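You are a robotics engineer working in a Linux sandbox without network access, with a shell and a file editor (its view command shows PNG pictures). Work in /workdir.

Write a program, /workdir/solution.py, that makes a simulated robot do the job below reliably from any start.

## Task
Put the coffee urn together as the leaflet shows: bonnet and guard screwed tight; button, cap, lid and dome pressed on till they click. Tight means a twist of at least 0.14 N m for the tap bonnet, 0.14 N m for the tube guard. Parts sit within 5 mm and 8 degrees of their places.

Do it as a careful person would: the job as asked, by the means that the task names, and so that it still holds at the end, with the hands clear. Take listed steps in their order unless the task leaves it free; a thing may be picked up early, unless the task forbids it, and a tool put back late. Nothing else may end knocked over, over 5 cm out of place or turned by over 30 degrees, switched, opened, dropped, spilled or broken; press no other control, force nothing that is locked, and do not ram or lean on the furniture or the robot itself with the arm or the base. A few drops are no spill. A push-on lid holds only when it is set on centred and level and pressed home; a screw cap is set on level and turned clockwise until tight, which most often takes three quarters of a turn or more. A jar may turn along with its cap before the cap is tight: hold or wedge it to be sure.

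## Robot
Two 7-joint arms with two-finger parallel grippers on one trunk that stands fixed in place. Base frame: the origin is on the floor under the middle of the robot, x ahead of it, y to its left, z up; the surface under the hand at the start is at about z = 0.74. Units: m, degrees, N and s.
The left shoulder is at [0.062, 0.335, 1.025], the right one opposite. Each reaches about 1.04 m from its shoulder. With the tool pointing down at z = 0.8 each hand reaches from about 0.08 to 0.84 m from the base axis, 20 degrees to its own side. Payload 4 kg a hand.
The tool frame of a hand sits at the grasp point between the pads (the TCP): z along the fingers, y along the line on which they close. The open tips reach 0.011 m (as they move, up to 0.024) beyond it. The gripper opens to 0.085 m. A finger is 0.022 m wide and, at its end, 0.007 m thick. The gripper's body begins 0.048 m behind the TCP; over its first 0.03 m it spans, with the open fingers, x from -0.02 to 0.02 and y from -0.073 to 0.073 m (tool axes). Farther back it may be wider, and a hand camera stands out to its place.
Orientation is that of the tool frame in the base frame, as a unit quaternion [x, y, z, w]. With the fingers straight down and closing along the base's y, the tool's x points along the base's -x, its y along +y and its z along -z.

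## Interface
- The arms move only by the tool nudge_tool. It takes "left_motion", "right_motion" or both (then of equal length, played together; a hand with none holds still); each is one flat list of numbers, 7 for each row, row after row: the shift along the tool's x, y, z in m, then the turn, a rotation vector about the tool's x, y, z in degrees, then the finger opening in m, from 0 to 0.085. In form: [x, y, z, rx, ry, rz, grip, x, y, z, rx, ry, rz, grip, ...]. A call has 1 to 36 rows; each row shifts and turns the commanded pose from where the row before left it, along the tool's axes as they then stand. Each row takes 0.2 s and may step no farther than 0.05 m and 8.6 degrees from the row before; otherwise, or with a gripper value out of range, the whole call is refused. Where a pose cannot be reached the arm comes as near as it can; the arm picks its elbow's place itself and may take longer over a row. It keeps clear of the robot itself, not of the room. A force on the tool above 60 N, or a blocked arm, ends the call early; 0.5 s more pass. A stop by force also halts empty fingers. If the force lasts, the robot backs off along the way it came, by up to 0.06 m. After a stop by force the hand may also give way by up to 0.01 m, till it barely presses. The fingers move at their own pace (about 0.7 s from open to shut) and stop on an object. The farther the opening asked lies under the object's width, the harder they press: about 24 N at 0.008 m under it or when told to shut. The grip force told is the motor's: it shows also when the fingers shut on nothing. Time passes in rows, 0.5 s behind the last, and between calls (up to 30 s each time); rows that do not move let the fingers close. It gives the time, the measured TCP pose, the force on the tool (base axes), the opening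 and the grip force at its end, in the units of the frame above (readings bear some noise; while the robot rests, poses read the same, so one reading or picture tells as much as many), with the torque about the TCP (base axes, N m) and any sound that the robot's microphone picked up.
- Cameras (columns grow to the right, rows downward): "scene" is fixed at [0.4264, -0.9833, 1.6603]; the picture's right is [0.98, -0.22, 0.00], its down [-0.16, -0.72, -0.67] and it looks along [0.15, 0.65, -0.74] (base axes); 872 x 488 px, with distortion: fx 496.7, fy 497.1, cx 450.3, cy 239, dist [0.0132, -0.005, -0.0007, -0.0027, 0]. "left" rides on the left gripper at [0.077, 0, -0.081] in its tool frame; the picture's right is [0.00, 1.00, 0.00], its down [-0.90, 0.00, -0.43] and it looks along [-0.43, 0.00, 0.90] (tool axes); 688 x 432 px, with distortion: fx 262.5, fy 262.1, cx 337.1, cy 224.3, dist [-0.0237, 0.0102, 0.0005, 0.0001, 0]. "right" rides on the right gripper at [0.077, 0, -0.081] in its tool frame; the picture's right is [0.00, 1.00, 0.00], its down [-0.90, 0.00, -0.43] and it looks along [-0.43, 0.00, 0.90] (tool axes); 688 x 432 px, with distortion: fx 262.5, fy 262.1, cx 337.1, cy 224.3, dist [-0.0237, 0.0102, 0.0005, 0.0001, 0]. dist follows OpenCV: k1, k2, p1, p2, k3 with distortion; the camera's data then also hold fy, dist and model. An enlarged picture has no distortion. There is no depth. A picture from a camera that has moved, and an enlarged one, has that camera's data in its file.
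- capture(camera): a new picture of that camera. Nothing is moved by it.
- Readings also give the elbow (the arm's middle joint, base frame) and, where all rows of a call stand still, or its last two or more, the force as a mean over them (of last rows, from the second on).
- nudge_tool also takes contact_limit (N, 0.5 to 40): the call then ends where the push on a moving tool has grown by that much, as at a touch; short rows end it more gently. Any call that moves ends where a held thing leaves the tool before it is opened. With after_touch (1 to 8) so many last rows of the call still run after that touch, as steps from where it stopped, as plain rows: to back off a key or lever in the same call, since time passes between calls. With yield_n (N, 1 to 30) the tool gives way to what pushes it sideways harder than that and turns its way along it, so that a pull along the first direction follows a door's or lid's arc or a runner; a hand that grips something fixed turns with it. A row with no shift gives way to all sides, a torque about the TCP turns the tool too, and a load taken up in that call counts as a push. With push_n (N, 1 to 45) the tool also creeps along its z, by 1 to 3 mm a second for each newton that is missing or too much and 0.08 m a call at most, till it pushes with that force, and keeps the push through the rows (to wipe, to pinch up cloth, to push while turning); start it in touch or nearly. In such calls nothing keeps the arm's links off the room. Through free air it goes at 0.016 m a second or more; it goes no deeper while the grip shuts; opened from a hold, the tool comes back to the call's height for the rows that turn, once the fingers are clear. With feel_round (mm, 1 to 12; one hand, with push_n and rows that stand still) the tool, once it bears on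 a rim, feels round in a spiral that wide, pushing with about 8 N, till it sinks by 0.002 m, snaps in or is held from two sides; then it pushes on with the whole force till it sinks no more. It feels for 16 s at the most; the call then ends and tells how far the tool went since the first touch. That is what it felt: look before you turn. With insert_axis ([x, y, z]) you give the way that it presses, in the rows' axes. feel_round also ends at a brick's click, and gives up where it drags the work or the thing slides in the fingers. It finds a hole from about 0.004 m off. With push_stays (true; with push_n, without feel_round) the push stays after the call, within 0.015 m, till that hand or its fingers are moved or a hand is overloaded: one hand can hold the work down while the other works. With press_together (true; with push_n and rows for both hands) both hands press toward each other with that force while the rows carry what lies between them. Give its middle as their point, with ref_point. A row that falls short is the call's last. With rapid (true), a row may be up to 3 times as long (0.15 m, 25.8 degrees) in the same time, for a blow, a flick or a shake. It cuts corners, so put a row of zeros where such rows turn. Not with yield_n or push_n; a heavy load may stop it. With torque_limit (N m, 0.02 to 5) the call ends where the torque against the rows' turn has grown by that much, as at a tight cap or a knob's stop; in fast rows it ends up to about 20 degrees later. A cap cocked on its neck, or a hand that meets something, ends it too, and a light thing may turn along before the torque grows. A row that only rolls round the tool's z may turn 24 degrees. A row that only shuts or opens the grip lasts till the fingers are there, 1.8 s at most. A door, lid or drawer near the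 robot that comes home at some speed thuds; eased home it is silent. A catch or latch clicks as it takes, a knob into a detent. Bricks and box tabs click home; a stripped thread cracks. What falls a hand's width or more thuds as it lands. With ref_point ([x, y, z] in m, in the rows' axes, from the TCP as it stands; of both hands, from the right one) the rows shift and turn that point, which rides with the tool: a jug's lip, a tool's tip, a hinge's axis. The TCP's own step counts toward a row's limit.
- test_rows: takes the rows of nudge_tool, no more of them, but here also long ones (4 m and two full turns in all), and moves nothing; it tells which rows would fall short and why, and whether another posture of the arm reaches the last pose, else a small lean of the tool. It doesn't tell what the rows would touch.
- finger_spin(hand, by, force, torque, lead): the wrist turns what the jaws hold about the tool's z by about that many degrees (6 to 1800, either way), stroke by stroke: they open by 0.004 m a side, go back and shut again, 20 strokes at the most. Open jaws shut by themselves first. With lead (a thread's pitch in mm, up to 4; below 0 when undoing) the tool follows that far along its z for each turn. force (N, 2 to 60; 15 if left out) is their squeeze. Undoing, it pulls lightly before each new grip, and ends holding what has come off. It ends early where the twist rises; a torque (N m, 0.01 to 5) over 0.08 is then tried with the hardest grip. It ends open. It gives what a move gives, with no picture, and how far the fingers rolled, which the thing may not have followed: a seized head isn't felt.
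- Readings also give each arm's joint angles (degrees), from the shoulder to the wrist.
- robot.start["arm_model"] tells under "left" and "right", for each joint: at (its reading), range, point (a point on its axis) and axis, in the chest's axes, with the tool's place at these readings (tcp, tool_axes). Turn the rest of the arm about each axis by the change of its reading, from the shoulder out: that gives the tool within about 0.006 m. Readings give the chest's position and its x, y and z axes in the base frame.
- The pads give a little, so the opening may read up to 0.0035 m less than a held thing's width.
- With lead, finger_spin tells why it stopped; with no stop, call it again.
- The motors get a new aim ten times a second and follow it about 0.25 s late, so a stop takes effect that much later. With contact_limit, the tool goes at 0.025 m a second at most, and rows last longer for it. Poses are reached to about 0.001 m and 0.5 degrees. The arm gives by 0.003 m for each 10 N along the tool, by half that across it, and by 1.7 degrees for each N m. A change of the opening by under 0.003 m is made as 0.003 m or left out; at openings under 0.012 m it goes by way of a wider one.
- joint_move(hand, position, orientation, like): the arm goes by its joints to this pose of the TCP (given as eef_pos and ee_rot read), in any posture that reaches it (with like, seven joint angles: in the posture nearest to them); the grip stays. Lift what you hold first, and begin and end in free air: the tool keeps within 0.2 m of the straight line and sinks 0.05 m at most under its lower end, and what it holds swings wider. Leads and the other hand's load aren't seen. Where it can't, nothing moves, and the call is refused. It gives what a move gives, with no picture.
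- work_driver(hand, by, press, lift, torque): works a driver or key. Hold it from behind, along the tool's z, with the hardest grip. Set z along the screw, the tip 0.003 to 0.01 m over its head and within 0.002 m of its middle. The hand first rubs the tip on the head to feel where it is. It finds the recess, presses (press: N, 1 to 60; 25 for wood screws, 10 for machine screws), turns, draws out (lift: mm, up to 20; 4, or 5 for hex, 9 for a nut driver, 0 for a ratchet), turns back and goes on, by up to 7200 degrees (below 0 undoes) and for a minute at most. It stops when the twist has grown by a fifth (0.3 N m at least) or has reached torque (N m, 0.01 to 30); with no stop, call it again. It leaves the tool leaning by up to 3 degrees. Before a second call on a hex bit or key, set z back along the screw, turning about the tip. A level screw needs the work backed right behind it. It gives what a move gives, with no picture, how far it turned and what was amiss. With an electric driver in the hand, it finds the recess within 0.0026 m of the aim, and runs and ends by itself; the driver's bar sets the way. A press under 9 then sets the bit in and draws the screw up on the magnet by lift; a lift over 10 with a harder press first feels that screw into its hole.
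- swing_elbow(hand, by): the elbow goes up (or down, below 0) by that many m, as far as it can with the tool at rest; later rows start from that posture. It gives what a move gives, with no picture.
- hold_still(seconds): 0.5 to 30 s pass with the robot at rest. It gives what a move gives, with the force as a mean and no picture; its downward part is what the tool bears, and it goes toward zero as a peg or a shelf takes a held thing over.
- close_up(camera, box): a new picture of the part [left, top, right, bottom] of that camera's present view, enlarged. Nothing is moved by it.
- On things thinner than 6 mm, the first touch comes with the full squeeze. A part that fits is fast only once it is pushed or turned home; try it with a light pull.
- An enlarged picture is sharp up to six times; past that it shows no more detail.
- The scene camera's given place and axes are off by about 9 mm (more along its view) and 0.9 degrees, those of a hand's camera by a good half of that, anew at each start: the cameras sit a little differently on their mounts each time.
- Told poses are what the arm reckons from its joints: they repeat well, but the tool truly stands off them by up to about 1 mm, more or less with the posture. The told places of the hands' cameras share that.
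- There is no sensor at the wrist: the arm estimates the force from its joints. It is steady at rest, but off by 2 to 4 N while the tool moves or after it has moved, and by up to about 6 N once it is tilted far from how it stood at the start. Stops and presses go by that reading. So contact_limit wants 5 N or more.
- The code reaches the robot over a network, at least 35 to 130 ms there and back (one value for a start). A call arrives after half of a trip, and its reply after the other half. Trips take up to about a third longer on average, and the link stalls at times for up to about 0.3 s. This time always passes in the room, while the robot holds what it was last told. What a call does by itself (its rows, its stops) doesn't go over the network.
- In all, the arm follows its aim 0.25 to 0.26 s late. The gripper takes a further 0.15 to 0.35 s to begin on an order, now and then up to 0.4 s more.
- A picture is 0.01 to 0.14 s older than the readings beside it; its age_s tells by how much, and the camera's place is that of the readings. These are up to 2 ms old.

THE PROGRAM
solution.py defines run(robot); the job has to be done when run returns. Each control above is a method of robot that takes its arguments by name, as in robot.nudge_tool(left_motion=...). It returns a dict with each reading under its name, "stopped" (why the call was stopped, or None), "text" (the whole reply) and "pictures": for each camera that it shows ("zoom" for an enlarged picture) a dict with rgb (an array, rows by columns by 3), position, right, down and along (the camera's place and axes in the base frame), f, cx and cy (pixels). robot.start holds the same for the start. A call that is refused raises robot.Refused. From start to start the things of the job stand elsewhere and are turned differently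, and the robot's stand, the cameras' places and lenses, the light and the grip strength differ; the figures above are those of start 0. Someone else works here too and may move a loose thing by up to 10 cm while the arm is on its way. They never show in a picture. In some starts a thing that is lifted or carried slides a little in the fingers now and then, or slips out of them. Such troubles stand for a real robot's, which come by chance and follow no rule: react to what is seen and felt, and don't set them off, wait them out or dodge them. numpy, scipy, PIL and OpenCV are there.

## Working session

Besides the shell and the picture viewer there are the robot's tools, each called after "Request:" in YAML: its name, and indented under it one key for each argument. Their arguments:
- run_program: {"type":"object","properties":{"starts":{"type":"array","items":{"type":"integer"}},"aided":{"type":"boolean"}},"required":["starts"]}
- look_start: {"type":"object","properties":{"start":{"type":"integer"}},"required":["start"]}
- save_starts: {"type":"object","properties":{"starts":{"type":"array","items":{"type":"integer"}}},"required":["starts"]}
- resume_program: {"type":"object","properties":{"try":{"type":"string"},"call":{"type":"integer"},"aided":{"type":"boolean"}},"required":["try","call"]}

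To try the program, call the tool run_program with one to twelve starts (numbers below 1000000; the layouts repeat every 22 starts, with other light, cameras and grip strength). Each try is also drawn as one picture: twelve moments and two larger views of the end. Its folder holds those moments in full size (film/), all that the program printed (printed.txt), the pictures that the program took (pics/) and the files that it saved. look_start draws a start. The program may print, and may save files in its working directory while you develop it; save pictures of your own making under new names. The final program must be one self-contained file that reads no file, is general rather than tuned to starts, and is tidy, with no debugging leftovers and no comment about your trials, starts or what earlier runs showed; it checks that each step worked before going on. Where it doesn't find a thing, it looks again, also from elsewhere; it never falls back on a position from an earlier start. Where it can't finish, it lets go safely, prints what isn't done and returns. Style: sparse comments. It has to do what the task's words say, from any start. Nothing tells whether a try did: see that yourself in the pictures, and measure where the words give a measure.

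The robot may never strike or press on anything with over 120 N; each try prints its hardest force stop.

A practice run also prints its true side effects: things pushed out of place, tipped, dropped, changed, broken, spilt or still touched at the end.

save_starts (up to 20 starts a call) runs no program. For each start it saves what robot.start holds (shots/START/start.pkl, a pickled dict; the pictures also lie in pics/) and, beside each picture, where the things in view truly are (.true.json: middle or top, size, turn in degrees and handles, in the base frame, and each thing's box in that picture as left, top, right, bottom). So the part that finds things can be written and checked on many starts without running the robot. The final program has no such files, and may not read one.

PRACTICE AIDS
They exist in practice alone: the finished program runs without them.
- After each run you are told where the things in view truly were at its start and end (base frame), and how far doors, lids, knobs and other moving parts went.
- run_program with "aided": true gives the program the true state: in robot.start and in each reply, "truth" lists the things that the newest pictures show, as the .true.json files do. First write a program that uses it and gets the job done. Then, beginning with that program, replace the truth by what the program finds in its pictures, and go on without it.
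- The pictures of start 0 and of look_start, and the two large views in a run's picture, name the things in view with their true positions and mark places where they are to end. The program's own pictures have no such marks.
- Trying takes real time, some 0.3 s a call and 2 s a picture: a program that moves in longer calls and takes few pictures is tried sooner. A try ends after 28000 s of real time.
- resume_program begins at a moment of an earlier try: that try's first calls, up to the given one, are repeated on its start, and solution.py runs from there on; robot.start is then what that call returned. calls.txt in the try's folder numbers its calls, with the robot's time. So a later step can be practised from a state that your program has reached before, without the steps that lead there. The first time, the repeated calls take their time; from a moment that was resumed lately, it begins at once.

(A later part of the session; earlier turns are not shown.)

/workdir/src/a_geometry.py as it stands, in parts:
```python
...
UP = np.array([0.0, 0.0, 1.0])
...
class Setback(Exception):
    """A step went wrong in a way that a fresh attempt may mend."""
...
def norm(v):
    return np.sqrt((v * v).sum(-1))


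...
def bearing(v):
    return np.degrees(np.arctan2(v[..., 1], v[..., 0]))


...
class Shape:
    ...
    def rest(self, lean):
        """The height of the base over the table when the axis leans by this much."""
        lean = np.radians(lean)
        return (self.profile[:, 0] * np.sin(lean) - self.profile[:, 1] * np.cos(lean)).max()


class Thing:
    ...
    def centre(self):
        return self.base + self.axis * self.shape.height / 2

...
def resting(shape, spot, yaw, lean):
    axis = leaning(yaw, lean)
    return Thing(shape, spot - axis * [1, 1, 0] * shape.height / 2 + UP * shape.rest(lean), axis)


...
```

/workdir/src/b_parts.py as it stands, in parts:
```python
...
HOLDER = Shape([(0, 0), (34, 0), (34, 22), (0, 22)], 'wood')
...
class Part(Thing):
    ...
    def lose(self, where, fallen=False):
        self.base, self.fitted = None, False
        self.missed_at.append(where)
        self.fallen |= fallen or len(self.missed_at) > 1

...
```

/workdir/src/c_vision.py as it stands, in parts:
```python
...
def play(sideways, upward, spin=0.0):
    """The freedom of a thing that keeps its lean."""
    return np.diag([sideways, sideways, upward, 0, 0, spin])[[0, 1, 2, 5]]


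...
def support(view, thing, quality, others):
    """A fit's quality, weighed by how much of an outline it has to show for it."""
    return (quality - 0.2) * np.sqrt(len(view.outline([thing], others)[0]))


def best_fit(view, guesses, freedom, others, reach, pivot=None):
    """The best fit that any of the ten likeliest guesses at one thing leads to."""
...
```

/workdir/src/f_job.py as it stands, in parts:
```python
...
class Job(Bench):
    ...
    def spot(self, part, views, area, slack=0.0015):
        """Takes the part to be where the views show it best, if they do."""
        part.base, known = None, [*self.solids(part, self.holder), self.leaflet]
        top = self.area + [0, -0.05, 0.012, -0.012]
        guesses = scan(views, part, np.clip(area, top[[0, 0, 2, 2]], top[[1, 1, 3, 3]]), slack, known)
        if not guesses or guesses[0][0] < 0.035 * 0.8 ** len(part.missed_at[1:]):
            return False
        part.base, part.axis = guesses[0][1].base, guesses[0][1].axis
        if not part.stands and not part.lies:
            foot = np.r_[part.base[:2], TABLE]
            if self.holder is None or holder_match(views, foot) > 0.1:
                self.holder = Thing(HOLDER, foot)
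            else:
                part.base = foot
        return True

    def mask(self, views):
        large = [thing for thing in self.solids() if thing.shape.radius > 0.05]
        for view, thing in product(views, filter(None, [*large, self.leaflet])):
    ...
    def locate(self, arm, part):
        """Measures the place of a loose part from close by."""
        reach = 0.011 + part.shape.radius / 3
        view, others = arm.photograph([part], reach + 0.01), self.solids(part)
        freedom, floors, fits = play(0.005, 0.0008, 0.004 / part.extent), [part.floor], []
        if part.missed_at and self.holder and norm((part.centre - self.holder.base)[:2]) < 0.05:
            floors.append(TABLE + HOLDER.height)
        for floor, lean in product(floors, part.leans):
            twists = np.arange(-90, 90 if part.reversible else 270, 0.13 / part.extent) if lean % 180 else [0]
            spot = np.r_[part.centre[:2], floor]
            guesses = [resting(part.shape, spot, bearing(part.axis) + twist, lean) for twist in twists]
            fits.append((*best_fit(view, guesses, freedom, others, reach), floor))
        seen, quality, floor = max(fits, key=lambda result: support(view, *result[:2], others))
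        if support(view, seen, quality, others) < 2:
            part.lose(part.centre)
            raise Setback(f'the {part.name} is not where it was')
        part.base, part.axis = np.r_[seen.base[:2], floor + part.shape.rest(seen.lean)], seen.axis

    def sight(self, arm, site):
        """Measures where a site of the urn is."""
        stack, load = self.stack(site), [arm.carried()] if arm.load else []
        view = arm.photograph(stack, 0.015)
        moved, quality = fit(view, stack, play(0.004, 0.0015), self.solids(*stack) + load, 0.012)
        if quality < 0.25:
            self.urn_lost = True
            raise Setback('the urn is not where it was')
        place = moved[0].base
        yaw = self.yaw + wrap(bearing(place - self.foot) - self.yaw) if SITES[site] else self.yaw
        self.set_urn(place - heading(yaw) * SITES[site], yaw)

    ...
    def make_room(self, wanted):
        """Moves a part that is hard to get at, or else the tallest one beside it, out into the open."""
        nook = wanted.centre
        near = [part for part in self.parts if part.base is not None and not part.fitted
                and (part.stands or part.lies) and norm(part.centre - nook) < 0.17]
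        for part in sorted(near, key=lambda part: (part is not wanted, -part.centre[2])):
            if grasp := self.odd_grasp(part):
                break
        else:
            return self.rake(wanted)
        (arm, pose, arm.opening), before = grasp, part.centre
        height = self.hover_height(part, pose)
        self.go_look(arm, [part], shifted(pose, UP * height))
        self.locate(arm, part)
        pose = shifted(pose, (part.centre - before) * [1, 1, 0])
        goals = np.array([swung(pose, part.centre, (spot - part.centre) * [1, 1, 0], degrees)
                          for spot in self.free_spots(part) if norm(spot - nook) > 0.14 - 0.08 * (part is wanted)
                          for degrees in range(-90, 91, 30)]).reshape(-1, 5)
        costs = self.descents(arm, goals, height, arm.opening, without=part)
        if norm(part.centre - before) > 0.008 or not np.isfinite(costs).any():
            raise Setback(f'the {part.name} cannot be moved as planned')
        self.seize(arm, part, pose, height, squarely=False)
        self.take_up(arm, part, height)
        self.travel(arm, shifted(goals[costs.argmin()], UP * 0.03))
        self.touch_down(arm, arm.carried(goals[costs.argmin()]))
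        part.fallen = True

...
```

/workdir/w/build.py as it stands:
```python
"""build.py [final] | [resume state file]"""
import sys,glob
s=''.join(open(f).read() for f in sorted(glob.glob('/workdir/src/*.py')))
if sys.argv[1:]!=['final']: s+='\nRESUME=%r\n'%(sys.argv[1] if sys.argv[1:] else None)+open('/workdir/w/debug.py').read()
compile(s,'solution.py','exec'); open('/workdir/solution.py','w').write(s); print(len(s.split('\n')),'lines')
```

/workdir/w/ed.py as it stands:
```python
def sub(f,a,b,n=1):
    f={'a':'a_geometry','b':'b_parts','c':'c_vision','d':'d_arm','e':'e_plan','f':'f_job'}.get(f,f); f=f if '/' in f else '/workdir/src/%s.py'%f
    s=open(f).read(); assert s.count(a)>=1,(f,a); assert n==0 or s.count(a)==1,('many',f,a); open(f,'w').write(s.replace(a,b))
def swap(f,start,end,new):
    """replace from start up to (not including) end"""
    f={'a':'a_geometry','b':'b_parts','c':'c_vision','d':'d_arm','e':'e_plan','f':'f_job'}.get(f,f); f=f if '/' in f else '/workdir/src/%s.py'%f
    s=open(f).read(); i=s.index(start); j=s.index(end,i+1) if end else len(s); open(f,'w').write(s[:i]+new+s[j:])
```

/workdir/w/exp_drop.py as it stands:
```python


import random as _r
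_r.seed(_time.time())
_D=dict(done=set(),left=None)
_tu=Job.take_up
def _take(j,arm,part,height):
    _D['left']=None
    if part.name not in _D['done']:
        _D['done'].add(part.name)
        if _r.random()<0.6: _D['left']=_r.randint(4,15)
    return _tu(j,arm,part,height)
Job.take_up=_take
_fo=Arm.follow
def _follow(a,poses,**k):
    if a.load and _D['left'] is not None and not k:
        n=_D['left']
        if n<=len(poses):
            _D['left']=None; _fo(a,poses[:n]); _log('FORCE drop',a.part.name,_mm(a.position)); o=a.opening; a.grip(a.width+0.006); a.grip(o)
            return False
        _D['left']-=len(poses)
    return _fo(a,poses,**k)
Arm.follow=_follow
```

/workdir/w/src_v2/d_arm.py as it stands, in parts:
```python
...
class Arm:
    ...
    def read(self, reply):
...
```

```bash
cd /workdir; grep -v '    \.' runs/044_start96/log.txt | cut -c1-160 | head -70
```

```text
2 t0 > install guard
2 t0 > pick guard
2 t0 > plan guard
2 t0 < plan right [30.  0.] [ 478.9 -488.9   13.7] [-45.   0.] cpu1.2
4 t626 > locate right guard
5 t626   fit fits/001_guard_locate q0.03 shift [ 5.2 13.5 -0.4] turn 0.0
5 t626   fit fits/002_guard_locate q0.07 shift [-17.5  -1.8   0.4] turn 19.1
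5 t626   fit fits/003_guard_locate q0.07 shift [-4.6  6.4  0.1] turn 0.0
5 t626 PRINT Trying again: the guard is not where it was.
5 t626 > search guard
17 t643 < search err [ -3.1  -2.8 -20.6] tilt 91.6/90 cpu1.7
17 t643 > pick guard
17 t643 > plan guard
17 t643 > make_room guard
19 t651 > locate right sleeve
20 t651   fit fits/004_guard_locate q0.80 shift [-0.4  0.3  0.9] turn 0.0
20 t651   fit fits/005_guard_locate q0.36 shift [-3.2 -0.5  0.1] turn 1.9
20 t651 < locate err [-0.5 -0.5  0. ] tilt 0.0/0 cpu0.8
28 t661    TRUTH moved spacer sleeve [ 588. -449.   10.] -82.0 0 -> [ 587. -449.   51.] -82.0 0
29 t662    TRUTH moved spacer sleeve [ 587. -449.   51.] -82.0 0 -> [ 588. -449.   82.] -82.0 0
30 t665    TRUTH moved spacer sleeve [ 588. -449.   82.] -82.0 0 -> [ 529. -221.   41.] -112.0 0
31 t666    TRUTH moved spacer sleeve [ 529. -221.   41.] -112.0 0 -> [ 529. -220.   18.] -112.0 0
32 t669    TRUTH moved spacer sleeve [ 529. -220.   18.] -112.0 0 -> [ 529. -220.   10.] -112.0 0
33 t669 > let_go right
35 t672 > pick guard
35 t672 > plan guard
35 t672 > make_room guard
37 t677 > locate right sleeve
38 t677   fit fits/006_guard_locate q0.79 shift [-0.1  0.4  0.7] turn 0.0
38 t677   fit fits/007_guard_locate q0.31 shift [-1.  -0.8  0. ] turn 0.6
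38 t677 < locate err [-0.4 -0.   0.3] tilt 0.0/0 cpu0.9
43 t685    TRUTH moved spacer sleeve [ 529. -219.   10.] -110.0 0 -> [ 529. -220.   52.] -110.0 0
44 t686    TRUTH moved spacer sleeve [ 529. -220.   52.] -110.0 0 -> [ 530. -220.   39.] -110.0 0
45 t688    TRUTH moved spacer sleeve [ 530. -220.   39.] -110.0 0 -> [ 530. -220.   15.] -110.0 0
46 t690    TRUTH moved spacer sleeve [ 530. -220.   15.] -110.0 0 -> [ 530. -220.   10.] -110.0 0
47 t691 > let_go right
49 t693 > pick guard
49 t693 > plan guard
49 t693 > make_room guard
51 t698 > locate right sleeve
52 t698   fit fits/008_guard_locate q0.84 shift [0.6 0.9 0.6] turn 0.0
52 t698   fit fits/009_guard_locate q0.34 shift [-0.6 -0.1  0. ] turn 2.0
52 t698 < locate err [-0.   0.5  0.8] tilt 0.0/0 cpu0.9
59 t708 PRINT Trying again: the sleeve slipped out of the fingers.
59 t708 > pick guard
59 t708 > plan guard
59 t708 > make_room guard
59 t708 > rake guard
59 t708 PRINT Trying again: no hand can get at the guard.
59 t708 > search guard
89 t750 < search err [194.3 -77.  -20.6] tilt 91.6/90 cpu9.4
89 t750 > pick guard
89 t750 > plan guard
89 t750 > make_room guard
93 t769 > locate right guard
94 t769   fit fits/010_guard_locate q0.08 shift [-9.3 -0.9  0.1] turn 0.0
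94 t769   fit fits/011_guard_locate q0.25 shift [10.5 10.8  0.1] turn 3.8
94 t769   fit fits/012_guard_locate q0.07 shift [-10.7   0.5   0.1] turn 0.0
94 t769 PRINT Trying again: the guard is not where it was.
94 t769 > search guard
102 t779 < search err [198.2 -34.4 -20.6] tilt 91.6/90 cpu1.3
102 t779 > pick guard
102 t779 > plan guard
102 t779 > make_room guard
106 t789 > locate right guard
107 t789   fit fits/013_guard_locate q0.06 shift [ 6.9 -2.6  0.1] turn 0.0
107 t789   fit fits/014_guard_locate q0.26 shift [23.5 -1.2  0.2] turn 25.0
107 t789   fit fits/015_guard_locate q0.07 shift [ 3.4 -1.   0. ] turn 0.0
107 t789 PRINT Trying again: the guard is not where it was.
107 t789 > search guard
```

```bash
cd /workdir; python3 - <<'E'
exec(open('/workdir/w/ed.py').read())
swap('f',"        freedom, floors, fits = play(","    def sight(",'''        spot, freedom, fits = np.r_[part.centre[:2], part.floor], play(0.005, 0.0008, 0.004 / part.extent), []
        for lean in part.leans:
            twists = np.arange(-90, 90 if part.reversible else 270, 0.13 / part.extent) if lean % 180 else [0]
            guesses = [resting(part.shape, spot, bearing(part.axis) + twist, lean) for twist in twists]
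            fits.append(best_fit(view, guesses, freedom, others, reach))
        seen, quality = max(fits, key=lambda result: support(view, *result, others))
        if support(view, seen, quality, others) < 2:
            part.lose(part.centre)
            raise Setback(f'the {part.name} is not where it was')
        part.base, part.axis = np.r_[seen.base[:2], spot[2] + part.shape.rest(seen.lean)], seen.axis

''')
sub('f','''                part.base = foot
        return True
''','''                part.base = foot
        elif self.holder and norm((part.centre - self.holder.base)[:2]) < 0.027:
            part.base = part.base + UP * HOLDER.height
        return True
''')
sub('f',"norm(part.centre - nook) < 0.17]","norm(part.centre - nook) < 0.15]")
sub('f',"if norm(spot - nook) > 0.14 - 0.08 * (part is wanted)","if norm(spot - nook) > 0.155 - 0.095 * (part is wanted)")
E
python3 w/build.py /workdir/w/s96.pkl
```

```text
1891 lines
```

Request:
resume_program:
  try: "039_start96"
  call: 388
  aided: true

```text
start 96: the program ran to its end; ended at 1237 s after 416 calls; force stops 0; side effects: none; picture: runs/045_start96/film.png
truly, at the start (base frame, m): urn body middle [0.623, -0.081, 0.842], turned -98.0 degrees; tap plunger middle [0.494, 0.108, 0.765], turned 49.0 degrees; sight tube middle [0.607, -0.352, 0.787], turned -92.0 degrees; pump stem middle [0.782, -0.393, 0.804], turned 174.0 degrees; spacer sleeve middle [0.588, -0.449, 0.75], turned -82.0 degrees; coffee basket middle [0.715, 0.138, 0.76], turned 104.0 degrees; spreader plate middle [0.801, 0.346, 0.749], turned -133.0 degrees; tap bonnet middle [0.547, -0.303, 0.747], turned -88.0 degrees; tap button middle [0.695, -0.49, 0.749], turned 148.0 degrees; tube guard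 middle [0.712, -0.313, 0.752], turned 27.0 degrees; guard cap middle [0.435, -0.12, 0.747], turned -23.0 degrees; urn lid middle [0.474, 0.322, 0.76], turned 130.0 degrees; lid dome middle [0.426, 0.064, 0.754], turned -39.0 degrees; tube holder middle [0.607, -0.352, 0.751], turned -92.0 degrees
truly, at the end (base frame, m): urn body middle [0.621, -0.082, 0.842], turned -98.0 degrees; sight tube middle [0.562, -0.073, 0.878], turned -104.0 degrees; tap bonnet middle [0.503, -0.065, 0.843], turned -68.0 degrees; tap button middle [0.503, -0.065, 0.867], turned -175.0 degrees; tube guard middle [0.563, -0.074, 0.88], turned 132.0 degrees; guard cap middle [0.563, -0.074, 0.924], turned 11.0 degrees; urn lid middle [0.674, -0.09, 0.958], turned 171.0 degrees; lid dome middle [0.674, -0.09, 0.983], turned -139.0 degrees; tube holder middle [0.606, -0.352, 0.751], turned -92.0 degrees
Trying again: the guard is not where it was.
Trying again: the spreader slipped out of the fingers.
Trying again: the spreader is not where it was.
The urn is together.
calls 416, robot time 1237, cpu 46, mem 288 MB
```

```bash
cd /workdir; python3 w/build.py && cat w/exp_drop.py >> solution.py
```

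```text
1891 lines
```

Request:
run_program:
  starts: [87,103,104,105,106,107,109,110]
  aided: true

```text
start 87: the program ran to its end; ended at 1335 s after 824 calls; force stops 0; side effects: none; picture: runs/046_start87/film.png
truly, at the start (base frame, m): urn body middle [0.601, -0.058, 0.842], turned -93.0 degrees; tap plunger middle [0.478, 0.112, 0.765], turned -136.0 degrees; sight tube middle [0.636, -0.287, 0.787], turned -95.0 degrees; pump stem middle [0.638, -0.42, 0.804], turned -113.0 degrees; spacer sleeve middle [0.658, -0.217, 0.75], turned 137.0 degrees; coffee basket middle [0.725, 0.174, 0.76], turned 3.0 degrees; spreader plate middle [0.749, 0.365, 0.749], turned 26.0 degrees; tap bonnet middle [0.387, -0.489, 0.747], turned 48.0 degrees; tap button middle [0.539, -0.228, 0.749], turned 89.0 degrees; tube guard middle [0.386, -0.143, 0.752], turned 34.0 degrees; guard cap middle [0.58, -0.494, 0.747], turned 169.0 degrees; urn lid middle [0.475, 0.28, 0.76], turned 123.0 degrees; lid dome middle [0.594, 0.088, 0.754], turned -52.0 degrees; tube holder middle [0.636, -0.287, 0.751], turned -95.0 degrees
truly, at the end (base frame, m): urn body middle [0.596, -0.059, 0.842], turned -94.0 degrees; tap plunger middle [0.478, -0.051, 0.843], turned -152.0 degrees; sight tube middle [0.538, -0.056, 0.878], turned -100.0 degrees; pump stem middle [0.65, -0.062, 0.872], turned 96.0 degrees; spacer sleeve middle [0.65, -0.062, 0.871], turned 90.0 degrees; coffee basket middle [0.65, -0.062, 0.901], turned 34.0 degrees; spreader plate middle [0.65, -0.063, 0.93], turned -57.0 degrees; tap bonnet middle [0.478, -0.051, 0.843], turned 106.0 degrees; tap button middle [0.478, -0.051, 0.867], turned 110.0 degrees; tube guard middle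 [0.538, -0.055, 0.88], turned 24.0 degrees; guard cap middle [0.538, -0.055, 0.924], turned -132.0 degrees; urn lid middle [0.65, -0.063, 0.958], turned 118.0 degrees; lid dome middle [0.65, -0.063, 0.983], turned -106.0 degrees; tube holder middle [0.636, -0.287, 0.751], turned -95.0 degrees
Trying again: the bonnet slipped out of the fingers.
Trying again: the cap slipped out of the fingers.
Trying again: the stem slipped out of the fingers.
Trying again: the stem slipped out of the fingers.
Trying again: the sleeve slipped out of the fingers.
Trying again: the basket slipped out of the fingers.
Trying again: the lid slipped out of the fingers.
Trying again: the dome slipped out of the fingers.
The urn is together.
calls 824, robot time 1335, cpu 139, mem 384 MB

start 103: the program ran to its end; ended at 1034 s after 643 calls; force stops 0; side effects: urn guard cap on the floor; picture: runs/046_start103/film.png
truly, at the start (base frame, m): urn body middle [0.646, -0.146, 0.842], turned -91.0 degrees; tap plunger middle [0.437, -0.199, 0.765], turned -66.0 degrees; sight tube middle [0.568, -0.392, 0.787], turned -72.0 degrees; pump stem middle [0.587, -0.314, 0.804], turned -164.0 degrees; spacer sleeve middle [0.48, -0.449, 0.75], turned -36.0 degrees; coffee basket middle [0.528, 0.061, 0.76], turned -123.0 degrees; spreader plate middle [0.726, 0.262, 0.749], turned 100.0 degrees; tap bonnet middle [0.697, -0.555, 0.747], turned -20.0 degrees; tap button middle [0.721, -0.373, 0.749], turned 123.0 degrees; tube guard middle [0.437, -0.282, 0.752], turned 115.0 degrees; guard cap middle [0.369, -0.15, 0.747], turned 125.0 degrees; urn lid middle [0.486, 0.299, 0.76], turned 103.0 degrees; lid dome middle [0.392, 0.001, 0.754], turned -155.0 degrees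; tube holder middle [0.568, -0.392, 0.751], turned -72.0 degrees
truly, at the end (base frame, m): urn body middle [0.645, -0.147, 0.842], turned -91.0 degrees; tap plunger middle [0.526, -0.145, 0.843], turned -18.0 degrees; sight tube middle [0.586, -0.146, 0.878], turned -60.0 degrees; pump stem middle [0.486, -0.561, 0.804], turned 167.0 degrees; spacer sleeve middle [0.467, -0.08, 0.75], turned 55.0 degrees; coffee basket middle [0.528, 0.061, 0.76], turned -123.0 degrees; spreader plate middle [0.726, 0.262, 0.749], turned 100.0 degrees; tap bonnet middle [0.526, -0.145, 0.843], turned -23.0 degrees; tap button middle [0.526, -0.145, 0.867], turned 149.0 degrees; tube guard middle [0.586, -0.146, 0.88], turned 109.0 degrees; guard cap middle [0.175, 0.224, 0.007], turned 83.0 degrees; urn lid middle [0.486, 0.299, 0.76], turned 103.0 degrees; lid dome middle [0.392, 0.001, 0.754], turned -155.0 degrees; tube holder middle [0.568, -0.392, 0.751], turned -72.0 degrees
Trying again: the cap slipped out of the fingers.
Trying again: no hand can get at the cap.
Trying again: the cap is not where it was.
Trying again: the cap is not where it was.
Trying again: the cap is not where it was.
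Trying again: the cap is not where it was.
Trying again: the cap is not where it was.
Trying again: the cap is not where it was.
Trying again: the cap is not where it was.
Trying again: the cap is not where it was.
Trying again: the cap is not where it was.
Trying again: the cap is not where it was.
Stopping: the cap could not be fitted.
Not done: cap, stem, sleeve, basket, spreader, lid, dome.
calls 643, robot time 1034, cpu 116, mem 384 MB

start 104: the program ran to its end; ended at 1591 s after 950 calls; force stops 0; side effects: none; picture: runs/046_start104/film.png
truly, at the start (base frame, m): urn body middle [0.612, -0.005, 0.842], turned -89.0 degrees; tap plunger middle [0.661, -0.313, 0.765], turned 174.0 degrees; sight tube middle [0.6, -0.33, 0.787], turned -69.0 degrees; pump stem middle [0.775, -0.167, 0.804], turned 67.0 degrees; spacer sleeve middle [0.448, -0.306, 0.75], turned 75.0 degrees; coffee basket middle [0.664, 0.204, 0.76], turned -11.0 degrees; spreader plate middle [0.765, 0.405, 0.749], turned -101.0 degrees; tap bonnet middle [0.528, -0.33, 0.747], turned 10.0 degrees; tap button middle [0.694, -0.157, 0.749], turned 67.0 degrees; tube guard middle [0.414, -0.181, 0.752], turned 39.0 degrees; guard cap middle [0.758, -0.266, 0.747], turned -118.0 degrees; urn lid middle [0.553, 0.406, 0.76], turned 48.0 degrees; lid dome middle [0.544, 0.166, 0.754], turned 128.0 degrees; tube holder middle [0.6, -0.33, 0.751], turned -69.0 degrees
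truly, at the end (base frame, m): urn body middle [0.607, -0.006, 0.842], turned -90.0 degrees; tap plunger middle [0.488, -0.007, 0.843], turned -65.0 degrees; coffee basket middle [0.661, -0.005, 0.901], turned -67.0 degrees; spreader plate middle [0.661, -0.006, 0.93], turned -142.0 degrees; tap bonnet middle [0.488, -0.007, 0.843], turned 41.0 degrees; tap button middle [0.488, -0.007, 0.867], turned -157.0 degrees; tube guard middle [0.548, -0.007, 0.88], turned 149.0 degrees; guard cap middle [0.548, -0.007, 0.924], turned -69.0 degrees; urn lid middle [0.66, -0.006, 0.958], turned 84.0 degrees; lid dome middle [0.66, -0.006, 0.983], turned -129.0 degrees; tube holder middle [0.6, -0.33, 0.751], turned -69.0 degrees
Trying again: the plunger slipped out of the fingers.
Trying again: the bonnet slipped out of the fingers.
Trying again: the button slipped out of the fingers.
Trying again: the sight tube slipped out of the fingers.
Trying again: the guard slipped out of the fingers.
Trying again: the cap slipped out of the fingers.
Trying again: the stem slipped out of the fingers.
Trying again: the basket slipped out of the fingers.
Trying again: the fingers missed the dome.
Trying again: the dome is not where it was.
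Trying again: the dome slipped out of the fingers.
The urn is together.
calls 950, robot time 1591, cpu 155, mem 390 MB

start 105: the program ran to its end; ended at 1017 s after 615 calls; force stops 0; side effects: urn guard on the floor; picture: runs/046_start105/film.png
truly, at the start (base frame, m): urn body middle [0.737, -0.173, 0.842], turned 84.0 degrees; tap plunger middle [0.579, -0.635, 0.765], turned 145.0 degrees; sight tube middle [0.566, -0.436, 0.787], turned -106.0 degrees; pump stem middle [0.695, -0.349, 0.804], turned 84.0 degrees; spacer sleeve middle [0.537, -0.269, 0.75], turned 138.0 degrees; coffee basket middle [0.493, -0.033, 0.76], turned 0.0 degrees; spreader plate middle [0.737, 0.109, 0.749], turned 101.0 degrees; tap bonnet middle [0.497, -0.331, 0.747], turned -57.0 degrees; tap button middle [0.73, -0.53, 0.749], turned -113.0 degrees; tube guard middle [0.56, -0.54, 0.752], turned -122.0 degrees; guard cap middle [0.49, -0.483, 0.747], turned -113.0 degrees; urn lid middle [0.503, 0.195, 0.76], turned -26.0 degrees; lid dome middle [0.541, -0.203, 0.754], turned 11.0 degrees; tube holder middle [0.566, -0.436, 0.751], turned -106.0 degrees
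truly, at the end (base frame, m): urn body middle [0.714, -0.175, 0.842], turned 82.0 degrees; sight tube middle [0.772, -0.183, 0.878], turned -165.0 degrees; pump stem middle [0.515, -0.606, 0.804], turned 84.0 degrees; spacer sleeve middle [0.537, -0.269, 0.75], turned 138.0 degrees; coffee basket middle [0.493, -0.033, 0.76], turned 0.0 degrees; spreader plate middle [0.737, 0.109, 0.749], turned 101.0 degrees; tap bonnet middle [0.831, -0.192, 0.843], turned -108.0 degrees; tap button middle [0.831, -0.192, 0.867], turned -137.0 degrees; tube guard middle [0.346, -0.229, 0.012], turned 123.0 degrees; guard cap middle [0.49, -0.483, 0.747], turned -113.0 degrees; urn lid middle [0.553, 0.149, 0.76], turned -25.0 degrees; lid dome middle [0.541, -0.203, 0.754], turned 11.0 degrees; tube holder middle [0.567, -0.436, 0.751], turned -107.0 degrees
Trying again: the button slipped out of the fingers.
Trying again: the guard slipped out of the fingers.
Trying again: the guard is not where it was.
Trying again: the guard is not where it was.
Trying again: the guard is not where it was.
Trying again: the guard is not where it was.
Trying again: the guard is not where it was.
Trying again: the guard is not where it was.
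Trying again: the guard is not where it was.
Trying again: the guard is not where it was.
Trying again: the guard is not where it was.
Trying again: the guard is not where it was.
Trying again: the guard is not where it was.
Stopping: the guard could not be fitted.
Not done: guard, cap, stem, sleeve, basket, spreader, lid, dome.
calls 615, robot time 1017, cpu 158, mem 374 MB

start 106: the program ran to its end; ended at 1473 s after 948 calls; force stops 0; side effects: none; picture: runs/046_start106/film.png
truly, at the start (base frame, m): urn body middle [0.63, -0.15, 0.842], turned -90.0 degrees; tap plunger middle [0.518, -0.45, 0.765], turned -5.0 degrees; sight tube middle [0.716, -0.397, 0.787], turned -117.0 degrees; pump stem middle [0.613, -0.369, 0.804], turned -93.0 degrees; spacer sleeve middle [0.754, -0.322, 0.75], turned 34.0 degrees; coffee basket middle [0.73, 0.061, 0.76], turned -173.0 degrees; spreader plate middle [0.759, 0.246, 0.749], turned -78.0 degrees; tap bonnet middle [0.597, -0.292, 0.747], turned -49.0 degrees; tap button middle [0.567, -0.541, 0.749], turned -140.0 degrees; tube guard middle [0.45, -0.514, 0.752], turned 153.0 degrees; guard cap middle [0.709, -0.507, 0.747], turned 149.0 degrees; urn lid middle [0.503, 0.104, 0.76], turned -31.0 degrees; lid dome middle [0.437, -0.247, 0.754], turned -5.0 degrees; tube holder middle [0.716, -0.397, 0.751], turned -117.0 degrees
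truly, at the end (base frame, m): urn body middle [0.624, -0.151, 0.842], turned -93.0 degrees; tap plunger middle [0.506, -0.144, 0.843], turned 45.0 degrees; sight tube middle [0.566, -0.147, 0.878], turned -108.0 degrees; pump stem middle [0.677, -0.154, 0.872], turned 18.0 degrees; spacer sleeve middle [0.678, -0.154, 0.871], turned -25.0 degrees; coffee basket middle [0.678, -0.154, 0.901], turned -174.0 degrees; spreader plate middle [0.678, -0.154, 0.93], turned -62.0 degrees; tap bonnet middle [0.505, -0.144, 0.843], turned -172.0 degrees; tap button middle [0.506, -0.144, 0.867], turned -102.0 degrees; tube guard middle [0.565, -0.147, 0.88], turned -147.0 degrees; guard cap middle [0.565, -0.147, 0.924], turned -174.0 degrees; urn lid middle [0.677, -0.154, 0.958], turned -130.0 degrees; lid dome middle [0.677, -0.154, 0.983], turned -166.0 degrees
Trying again: the bonnet slipped out of the fingers.
Trying again: the button slipped out of the fingers.
Trying again: the guard slipped out of the fingers.
Trying again: the stem slipped out of the fingers.
Trying again: the stem slipped out of the fingers.
Trying again: the sleeve slipped out of the fingers.
Trying again: the basket slipped out of the fingers.
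Trying again: the spreader slipped out of the fingers.
Trying again: the lid slipped out of the fingers.
Trying again: the dome slipped out of the fingers.
The urn is together.
calls 948, robot time 1473, cpu 157, mem 393 MB

start 107: the program ran to its end; ended at 1188 s after 733 calls; force stops 0; side effects: none; picture: runs/046_start107/film.png
truly, at the start (base frame, m): urn body middle [0.613, -0.151, 0.842], turned 84.0 degrees; tap plunger middle [0.833, -0.207, 0.765], turned 72.0 degrees; sight tube middle [0.669, -0.523, 0.787], turned -100.0 degrees; pump stem middle [0.648, -0.612, 0.804], turned 111.0 degrees; spacer sleeve middle [0.583, -0.342, 0.75], turned -13.0 degrees; coffee basket middle [0.762, 0.061, 0.76], turned -94.0 degrees; spreader plate middle [0.749, 0.264, 0.749], turned -34.0 degrees; tap bonnet middle [0.665, -0.392, 0.747], turned -90.0 degrees; tap button middle [0.508, -0.298, 0.749], turned 134.0 degrees; tube guard middle [0.78, -0.436, 0.752], turned 128.0 degrees; guard cap middle [0.5, -0.546, 0.747], turned 124.0 degrees; urn lid middle [0.544, 0.159, 0.76], turned -83.0 degrees; lid dome middle [0.521, -0.368, 0.754], turned -113.0 degrees; tube holder middle [0.669, -0.523, 0.751], turned -100.0 degrees
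truly, at the end (base frame, m): urn body middle [0.615, -0.15, 0.842], turned 84.0 degrees; sight tube middle [0.673, -0.157, 0.878], turned -82.0 degrees; pump stem middle [0.561, -0.146, 0.872], turned -85.0 degrees; coffee basket middle [0.561, -0.145, 0.901], turned -127.0 degrees; spreader plate middle [0.562, -0.145, 0.93], turned -66.0 degrees; tap bonnet middle [0.733, -0.162, 0.843], turned -25.0 degrees; tap button middle [0.733, -0.162, 0.867], turned 20.0 degrees; tube guard middle [0.673, -0.156, 0.88], turned 16.0 degrees; guard cap middle [0.673, -0.156, 0.924], turned 167.0 degrees; urn lid middle [0.562, -0.145, 0.958], turned -110.0 degrees; lid dome middle [0.562, -0.145, 0.983], turned 91.0 degrees
Trying again: the plunger slipped out of the fingers.
Trying again: the button slipped out of the fingers.
Trying again: the stem slipped out of the fingers.
Trying again: the basket slipped out of the fingers.
Trying again: the spreader slipped out of the fingers.
Trying again: the dome slipped out of the fingers.
The urn is together.
calls 733, robot time 1188, cpu 110, mem 378 MB

start 109: the program ran to its end; ended at 1708 s after 1078 calls; force stops 0; side effects: none; picture: runs/046_start109/film.png
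truly, at the start (base frame, m): urn body middle [0.601, -0.058, 0.842], turned -93.0 degrees; tap plunger middle [0.478, 0.113, 0.765], turned -136.0 degrees; sight tube middle [0.636, -0.286, 0.787], turned -95.0 degrees; pump stem middle [0.639, -0.419, 0.804], turned -113.0 degrees; spacer sleeve middle [0.658, -0.217, 0.75], turned 137.0 degrees; coffee basket middle [0.725, 0.175, 0.76], turned 3.0 degrees; spreader plate middle [0.749, 0.365, 0.749], turned 26.0 degrees; tap bonnet middle [0.387, -0.488, 0.747], turned 48.0 degrees; tap button middle [0.539, -0.228, 0.749], turned 89.0 degrees; tube guard middle [0.386, -0.143, 0.752], turned 34.0 degrees; guard cap middle [0.58, -0.494, 0.747], turned 169.0 degrees; urn lid middle [0.475, 0.28, 0.76], turned 123.0 degrees; lid dome middle [0.594, 0.088, 0.754], turned -52.0 degrees; tube holder middle [0.636, -0.286, 0.751], turned -95.0 degrees
truly, at the end (base frame, m): urn body middle [0.597, -0.058, 0.842], turned -94.0 degrees; tap plunger middle [0.479, -0.05, 0.843], turned -144.0 degrees; sight tube middle [0.539, -0.055, 0.878], turned -111.0 degrees; pump stem middle [0.651, -0.062, 0.872], turned 136.0 degrees; spacer sleeve middle [0.651, -0.062, 0.871], turned -91.0 degrees; coffee basket middle [0.651, -0.061, 0.901], turned -57.0 degrees; spreader plate middle [0.651, -0.062, 0.93], turned -58.0 degrees; tap bonnet middle [0.479, -0.051, 0.843], turned 107.0 degrees; tap button middle [0.479, -0.05, 0.867], turned 127.0 degrees; tube guard middle [0.539, -0.054, 0.88], turned -29.0 degrees; urn lid middle [0.651, -0.061, 0.958], turned 18.0 degrees; lid dome middle [0.651, -0.061, 0.983], turned -140.0 degrees; tube holder middle [0.637, -0.289, 0.751], turned -92.0 degrees
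Trying again: the plunger slipped out of the fingers.
Trying again: the button slipped out of the fingers.
Trying again: the sight tube slipped out of the fingers.
Trying again: the cap slipped out of the fingers.
Trying again: the stem slipped out of the fingers.
Trying again: the stem slipped out of the fingers.
Trying again: the stem slipped out of the fingers.
Trying again: the sleeve slipped out of the fingers.
Trying again: no hand can get at the sleeve.
Trying again: no hand can get at the sleeve.
Trying again: the sleeve is not where it was.
Trying again: the sleeve is not where it was.
Trying again: the basket slipped out of the fingers.
Trying again: the spreader slipped out of the fingers.
Trying again: the lid slipped out of the fingers.
Trying again: the dome slipped out of the fingers.
The urn is together.
calls 1078, robot time 1708, cpu 181, mem 390 MB

start 110: the program ran to its end; ended at 997 s after 647 calls; force stops 0; side effects: none; picture: runs/046_start110/film.png
truly, at the start (base frame, m): urn body middle [0.642, -0.22, 0.842], turned 96.0 degrees; tap plunger middle [0.48, 0.033, 0.765], turned -32.0 degrees; sight tube middle [0.742, -0.58, 0.787], turned -103.0 degrees; pump stem middle [0.545, -0.441, 0.804], turned 113.0 degrees; spacer sleeve middle [0.526, -0.592, 0.75], turned 69.0 degrees; coffee basket middle [0.711, 0.008, 0.76], turned -75.0 degrees; spreader plate middle [0.751, 0.188, 0.749], turned 33.0 degrees; tap bonnet middle [0.659, -0.413, 0.747], turned -20.0 degrees; tap button middle [0.518, -0.501, 0.749], turned 1.0 degrees; tube guard middle [0.429, -0.183, 0.752], turned 114.0 degrees; guard cap middle [0.425, -0.385, 0.747], turned 116.0 degrees; urn lid middle [0.51, 0.166, 0.76], turned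 11.0 degrees; lid dome middle [0.531, -0.017, 0.754], turned 85.0 degrees; tube holder middle [0.742, -0.58, 0.751], turned -103.0 degrees
truly, at the end (base frame, m): urn body middle [0.646, -0.216, 0.842], turned 94.0 degrees; tap plunger middle [0.765, -0.208, 0.843], turned -4.0 degrees; sight tube middle [0.705, -0.212, 0.878], turned -74.0 degrees; pump stem middle [0.594, -0.219, 0.872], turned 137.0 degrees; spacer sleeve middle [0.593, -0.219, 0.871], turned 116.0 degrees; coffee basket middle [0.593, -0.219, 0.901], turned -99.0 degrees; spreader plate middle [0.594, -0.22, 0.93], turned 26.0 degrees; tap bonnet middle [0.765, -0.208, 0.843], turned 41.0 degrees; tap button middle [0.765, -0.208, 0.867], turned 116.0 degrees; tube guard middle [0.705, -0.212, 0.88], turned 42.0 degrees; guard cap middle [0.705, -0.212, 0.924], turned -121.0 degrees; urn lid middle [0.593, -0.219, 0.958], turned -27.0 degrees; lid dome middle [0.593, -0.219, 0.983], turned 63.0 degrees
Trying again: the button slipped out of the fingers.
Trying again: the guard slipped out of the fingers.
Trying again: the basket slipped out of the fingers.
Trying again: the spreader is not where it was.
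The urn is together.
calls 647, robot time 997, cpu 87, mem 375 MB
```

```bash
cd /workdir; for r in 046_start103 046_start105; do grep -o 'area \[[^]]*\]' runs/$r/log.txt; grep -B3 -A3 -E 'FORCE drop (cap|guard)' runs/$r/log.txt | cut -c1-170; done; for r in 046_start87 046_start106 046_start109; do echo $r; awk '/> install stem/,/> install sleeve/' runs/$r/log.txt | grep -E 'FORCE|PRINT|< plan|< search|left the tool|< locate|< measure' | cut -c1-150; done
```

```text
area [ 345. 1050. -840.  545.]
316 t524     . r  4  [ 369.6 -150.6   67. ] [ 31.2 -10. ] F [ 1.5  0.  -2.1] Tz-0.10 T7-0.06 w29.7 b39.5  
316 t524 > insert right cap 
317 t526     . r  8  [ 501.3 -152.1  195. ] [25.  -7.2] F [ 1.3 -0.4 -1.9] Tz-0.15 T7-0.12 w29.7 b167.5 q22,33,1 
317 t526 FORCE drop cap [ 501.3 -152.1  195. ]
318 t528     . r  1  [ 501.2 -152.   195.1] [25.  -7.2] F [ 1.3 -0.2 -0.5] Tz-0.01 T7+0.01 w35.6 b167.6  heard: thud
319 t529     . r  1  [ 501.2 -151.9  195.1] [25.  -7.2] F [ 1.4 -0.1 -0.7] Tz0.01 T7+0.03 w20.5 b167.6  heard: thud, thud
320 t530     . r  1  [ 501.2 -151.9  195.1] [25.  -7.2] F [ 1.3 -0.2 -0.7] Tz0.00 T7+0.02 w39.6   
area [ 395. 1090. -885.  485.]
330 t527     . r  4  [ 533.1 -582.7   65.1] [57.4 59.7] F [ 1.7 -2.3 -1.7] Tz0.26 T7+0.03 w22.0 b54.1  
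330 t527 > set_down right  
331 t529     . r  7  [ 485.8 -443.2  147.3] [27.3 26.8] F [-0.3 -1.8 -1.1] Tz-0.12 T7-0.21 w22.0 b86.1 q-18,22,15 
331 t529 FORCE drop guard [ 485.8 -443.2  147.3]
332 t530     . r  1  [ 486.1 -443.1  147.2] [27.4 26.8] F [-1.  -0.8 -0.8] Tz-0.12 T7-0.16 w27.9 b86.0  
333 t532     . r  1  [ 485.9 -443.1  147.1] [27.5 26.7] F [-0.1 -0.9 -0.3] Tz-0.04 T7-0.14 w12.8 b85.7  heard: thud
334 t533     . r  1  [ 486.  -443.1  147.1] [27.5 26.7] F [-0.1 -0.9 -0.3] Tz-0.04 T7-0.13 w31.9   heard: thud
046_start87
372 t638 < plan right [36.7 20. ] None [24.9 20. ] cpu0.1
374 t641 < locate err [-0.2 -1.2  0.2] tilt 0.0/0 cpu3.5
382 t656 FORCE drop stem [ 644.9 -320.6  281.1]
385 t660 PRINT Trying again: the stem slipped out of the fingers.
395 t672 < search err [-2.3  0.2  0.2] tilt 97.6/98 cpu1.7
395 t672 < plan right [-120.  -40.] [480.  95.   0.] [-29.2  60. ] cpu1.1
401 t684 < locate err [-0.5 -1.3  0.2] tilt 97.6/98 cpu2.6
413 t706 < measure_load err [ 0.1 -0.4  1. ] tilt 0.3/0 cpu0.9
420 t716 < plan right [90.8 20. ] None [24.9 20. ] cpu0.2
427 t727 < locate err [-0.3 -0.2  0.2] tilt 0.0/0 cpu3.3
435 t740     . r  11  [499.2  60.1 249.7] [75.8 23.8] F [-1.4  0.2  1. ] Tz-0.06 T7+0.12 w0.0 b116.6 q26,29,-10 stopped in row 4 (right hand): the hel
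436 t742 PRINT Trying again: the stem slipped out of the fingers.
448 t760 < search err [-0.6 -3.2  0.2] tilt 97.6/98 cpu2.0
452 t772 < locate err [0.5 0.9 0.2] tilt 97.6/98 cpu2.1
464 t793 < plan right [ -7.3 -10. ] [ 475.  -530.    20.7] [ 45. -10.] cpu1.0
466 t796 < locate err [-0.7 -0.5 -0.7] tilt 97.6/98 cpu2.4
475 t814 < measure_load err [-0.4 -0.3 -0.2] tilt 98.2/98 cpu0.7
481 t823 < plan right [ 45. -40.] [ 540. -385.    0.] [84. 60.] cpu1.0
483 t826 < locate err [-0.2  0.6  0.2] tilt 97.6/98 cpu2.3
495 t845 < measure_load err [-0.1 -0.5  0.3] tilt 0.2/0 cpu0.9
502 t857 < plan right [69. 20.] None [24.9 20. ] cpu0.1
504 t858 < locate err [-1.   0.3  0.2] tilt 0.0/0 cpu3.5
511 t873 < measure_load err [-0.9  0.  -0.3] tilt 0.2/0 cpu1.4
046_start106
467 t762 < plan right [41.6 20. ] None [16.9 20. ] cpu0.1
470 t765 < locate err [-0.   1.7  0.2] tilt 0.0/0 cpu3.7
476 t778 FORCE drop stem [ 621.2 -240.5  400.7]
479 t782 PRINT Trying again: the stem slipped out of the fingers.
488 t793 < search err [ 0.2 -0.1  0.2] tilt 97.6/98 cpu2.5
488 t793 < plan right [-150.  -40.] [ 510. -540.    0.] [80.4 60. ] cpu0.9
494 t806 < locate err [-2.1  0.9  0.2] tilt 97.6/98 cpu2.2
494 t806 < plan right [ 27.7 -10. ] [ 555.  -495.    20.7] [ 45. -10.] cpu0.8
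499 t817 < locate err [1.4 2.1 0.2] tilt 97.6/98 cpu2.3
504 t826     . r  6  [ 504.9 -298.8   70.6] [ 27.7 -10. ] F [ 1.  -0.4  0.5] Tz-0.17 T7-0.16 w0.0 b64.3 q5,41,-1 stopped in row 5 (right hand): the he
505 t828 PRINT Trying again: the stem slipped out of the fingers.
514 t839 < search err [0.1 1.7 0.2] tilt 97.6/98 cpu1.9
514 t839 < plan right [ 30. -10.] [ 595.  -365.    20.7] [-45. -10.] cpu0.9
517 t845 < locate err [1.2 2.9 0.2] tilt 97.6/98 cpu2.8
526 t861 < measure_load err [ 1.7 -0.3  1.3] tilt 93.9/94 cpu1.2
532 t870 < plan right [135. -40.] [ 510. -540.    0.] [-129.6   60. ] cpu1.0
537 t879 < locate err [-1.2  1.9  0.2] tilt 97.6/98 cpu2.6
551 t905 < measure_load err [1.7 0.6 2.1] tilt 1.6/2 cpu0.8
557 t914 < plan right [-99.6  20. ] None [-13.1  20. ] cpu0.1
559 t916 < locate err [ 0.4 -0.1  0.2] tilt 0.0/0 cpu3.8
569 t934 < measure_load err [0.3 1.7 0.7] tilt 0.5/0 cpu1.3
046_start109
441 t727 < plan right [-53.3  20. ] None [25. 20.] cpu0.1
444 t731 < locate err [-0.5 -1.1  0.2] tilt 0.0/0 cpu3.6
450 t744 FORCE drop stem [ 612.6 -249.3  332.7]
453 t747 PRINT Trying again: the stem slipped out of the fingers.
462 t757 < search err [6.1 2.4 0.2] tilt 97.6/98 cpu1.8
465 t764 < locate err [0.8 0.6 0.2] tilt 97.6/98 cpu2.5
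475 t784 < plan right [ 86.3 -40. ] [480.  90.   0.] [-29.5  60. ] cpu1.1
479 t789 < locate err [0.9 1.4 0.7] tilt 97.6/98 cpu2.7
487 t804     . r  6  [ 480.4 -223.4  169.3] [41.5 -9.9] F [-0.7  2.8 -2.5] Tz-0.03 T7-0.09 w0.0 b117.0 q24,31,11 heard: thud | stopped in row 3 (right
488 t805 PRINT Trying again: the stem slipped out of the fingers.
498 t817 < search err [ 3.5 -4.2  0.2] tilt 97.6/98 cpu1.9
498 t817 < plan left [-150.   10.] [435.   45.   20.7] [-135.   10.] cpu1.0
505 t833 < locate err [ 1.1 -0.2  0.2] tilt 97.6/98 cpu2.2
515 t851 < measure_load err [0.7 0.3 1.1] tilt 97.7/98 cpu1.7
521 t862 < plan left [ 45. -40.] [480.  90.   0.] [-135.4   60. ] cpu1.0
527 t872 < locate err [1.4 1.3 0.2] tilt 97.6/98 cpu2.3
532 t881     . l  5  [502.  111.7  69.2] [ 45.5 -40. ] F [ 1.3  2.1 -2.6] Tz-0.23 T7-0.24 w0.0 b62.6 q17,57,19 stopped in row 4 (left hand): the held 
533 t882 PRINT Trying again: the stem slipped out of the fingers.
544 t897 < search err [0.3 1.2 0.2] tilt 97.6/98 cpu2.1
544 t897 < plan left [-135.   60.] [480.  90.   0.] [ 29.6 -40. ] cpu1.2
552 t913 < locate err [2.  1.  0.2] tilt 97.6/98 cpu2.2
564 t934 < measure_load err [1.9 1.1 1.5] tilt 0.1/0 cpu0.7
570 t943 < plan right [90.5 20. ] None [25. 20.] cpu0.2
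574 t950 < locate err [0.5 0.3 0.2] tilt 0.0/0 cpu3.7
583 t967 < measure_load err [ 1.  -0.   1.2] tilt 0.3/0 cpu1.4
```

```bash
cd /workdir; f(){ awk -v a=$2 -v b=$3 '$1>=a && $1<=b' runs/$1/log.txt | grep -E '    \.|TRUTH' | cut -c1-150; echo; }; f 046_start87 430 435; f 046_start106 500 504; f 046_start109 482 487; f 046_start109 529 532; for d in runs/03[0-9]_* runs/046*; do n=$(grep -c 'left the tool' $d/log.txt 2>/dev/null); [ "${n:-0}" -gt 0 ] && echo -n "$(basename $d):$(grep -A2 'left the tool' $d/log.txt | grep -o 'the [a-z]* *[a-z]* slipped' | awk '{print $2}' | tr '\n' ',') "; done
```

```text
430 t733     . r  2  [479.3  90.9 175.4] [90.6 20. ] F [-0.1 -0.8  0.2] Tz0.11 T7+0.17 w18.5   
431 t735     . r  9 c6 [479.3  89.9 133.1] [90.6 20. ] F [-1.3 -0.3  1.4] Tz0.09 T7+0.20 w18.5   
432 t736     . r  2  [480.2  91.1 133.5] [90.6 20. ] F [-1.4 -0.9 -1.1] Tz0.06 T7+0.16 w18.5   
433 t738     . r  1  [480.1  91.1 133.6] [90.6 20. ] F [-1.6 -1.  -1.2] Tz0.04 T7+0.14 w8.1   
434 t739     . r  4  [479.9  90.8 175.6] [90.6 20. ] F [-1.   0.4 -1.6] Tz-0.06 T7+0.05 w8.1 b42.0  
435 t740     . r  11  [499.2  60.1 249.7] [75.8 23.8] F [-1.4  0.2  1. ] Tz-0.06 T7+0.12 w0.0 b116.6 q26,29,-10 stopped in row 4 (right hand): the hel

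500 t820     . r  1  [ 504.2 -298.4   87.5] [ 27.7 -10.1] F [ 1.9 -1.   0.1] Tz-0.23 T7-0.20 w20.6   
501 t821     . r  2  [ 504.7 -298.7   88. ] [ 27.7 -10.1] F [ 1.1 -1.4 -0.1] Tz-0.22 T7-0.18 w20.6   
502 t824     . r  13 c6 [ 504.4 -298.4   27.3] [ 27.7 -10.2] F [ 0.9 -0.8  1.2] Tz-0.15 T7-0.13 w20.6   
503 t825     . r  1  [ 504.5 -298.4   27.2] [ 27.7 -10.1] F [ 0.8 -0.7  1.3] Tz-0.14 T7-0.13 w8.0   
504 t826     . r  6  [ 504.9 -298.8   70.6] [ 27.7 -10. ] F [ 1.  -0.4  0.5] Tz-0.17 T7-0.16 w0.0 b64.3 q5,41,-1 stopped in row 5 (right hand): the he

482 t795     . r  2  [ 544.7 -360.8   83.6] [ 82.3 -39.9] F [-2.2  2.3 -1.2] Tz0.20 T7+0.04 w20.0   
483 t798     . r  12 c6 [ 545.  -360.1   28.4] [ 82.3 -39.9] F [-2.1  1.6 -0.1] Tz0.34 T7+0.12 w20.0   
484 t799     . r  1  [ 545.  -360.1   28.3] [ 82.3 -39.9] F [-2.   1.5 -0.1] Tz0.35 T7+0.13 w7.6   
485 t800     . r  5  [ 544.5 -359.6   83.7] [ 82.3 -39.8] F [-2.8  1.5 -3.3] Tz0.22 T7-0.03 w7.6 b76.5 q27,50,15 
486 t803     . r  6  [ 499.6 -263.2  144.3] [ 53.7 -19.1] F [ 0.3  3.3 -0.7] Tz0.05 T7-0.03 w7.6 b104.9 q23,38,11 
487 t804     . r  6  [ 480.4 -223.4  169.3] [41.5 -9.9] F [-0.7  2.8 -2.5] Tz-0.03 T7-0.09 w0.0 b117.0 q24,31,11 heard: thud | stopped in row 3 (right

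529 t876     . l  2  [501.6 111.7  83.2] [ 44.8 -40.1] F [ 0.   3.1 -1.1] Tz0.26 T7+0.00 w18.4   
530 t879     . l  12 c6 [502.  111.5  27.3] [ 44.8 -40.1] F [0.4 2.9 0.6] Tz0.18 T7+0.03 w18.4   
531 t880     . l  1  [501.9 111.7  27.1] [ 45.4 -40.1] F [-0.7  3.5  0.1] Tz0.19 T7-0.04 w7.6   
532 t881     . l  5  [502.  111.7  69.2] [ 45.5 -40. ] F [ 1.3  2.1 -2.6] Tz-0.23 T7-0.24 w0.0 b62.6 q17,57,19 stopped in row 4 (left hand): the held 

032_start56: 032_start57:plunger, 032_start58:plunger,spreader, 032_start60:button,stem, 032_start63:plunger, 033_start66:sleeve,spreader, 033_start68:sight, 033_start69:spreader, 034_start74:cap,dome, 034_start77:dome, 036_start80:cap,cap, 036_start85:plunger,guard, 036_start89:lid, 038_start20:sleeve,sleeve,lid,dome, 038_start42:sight, 038_start43:lid, 039_start97:stem,sleeve,sleeve, 046_start104:button,sight, 046_start106:stem, 046_start109:stem,stem, 046_start87:stem, 
```

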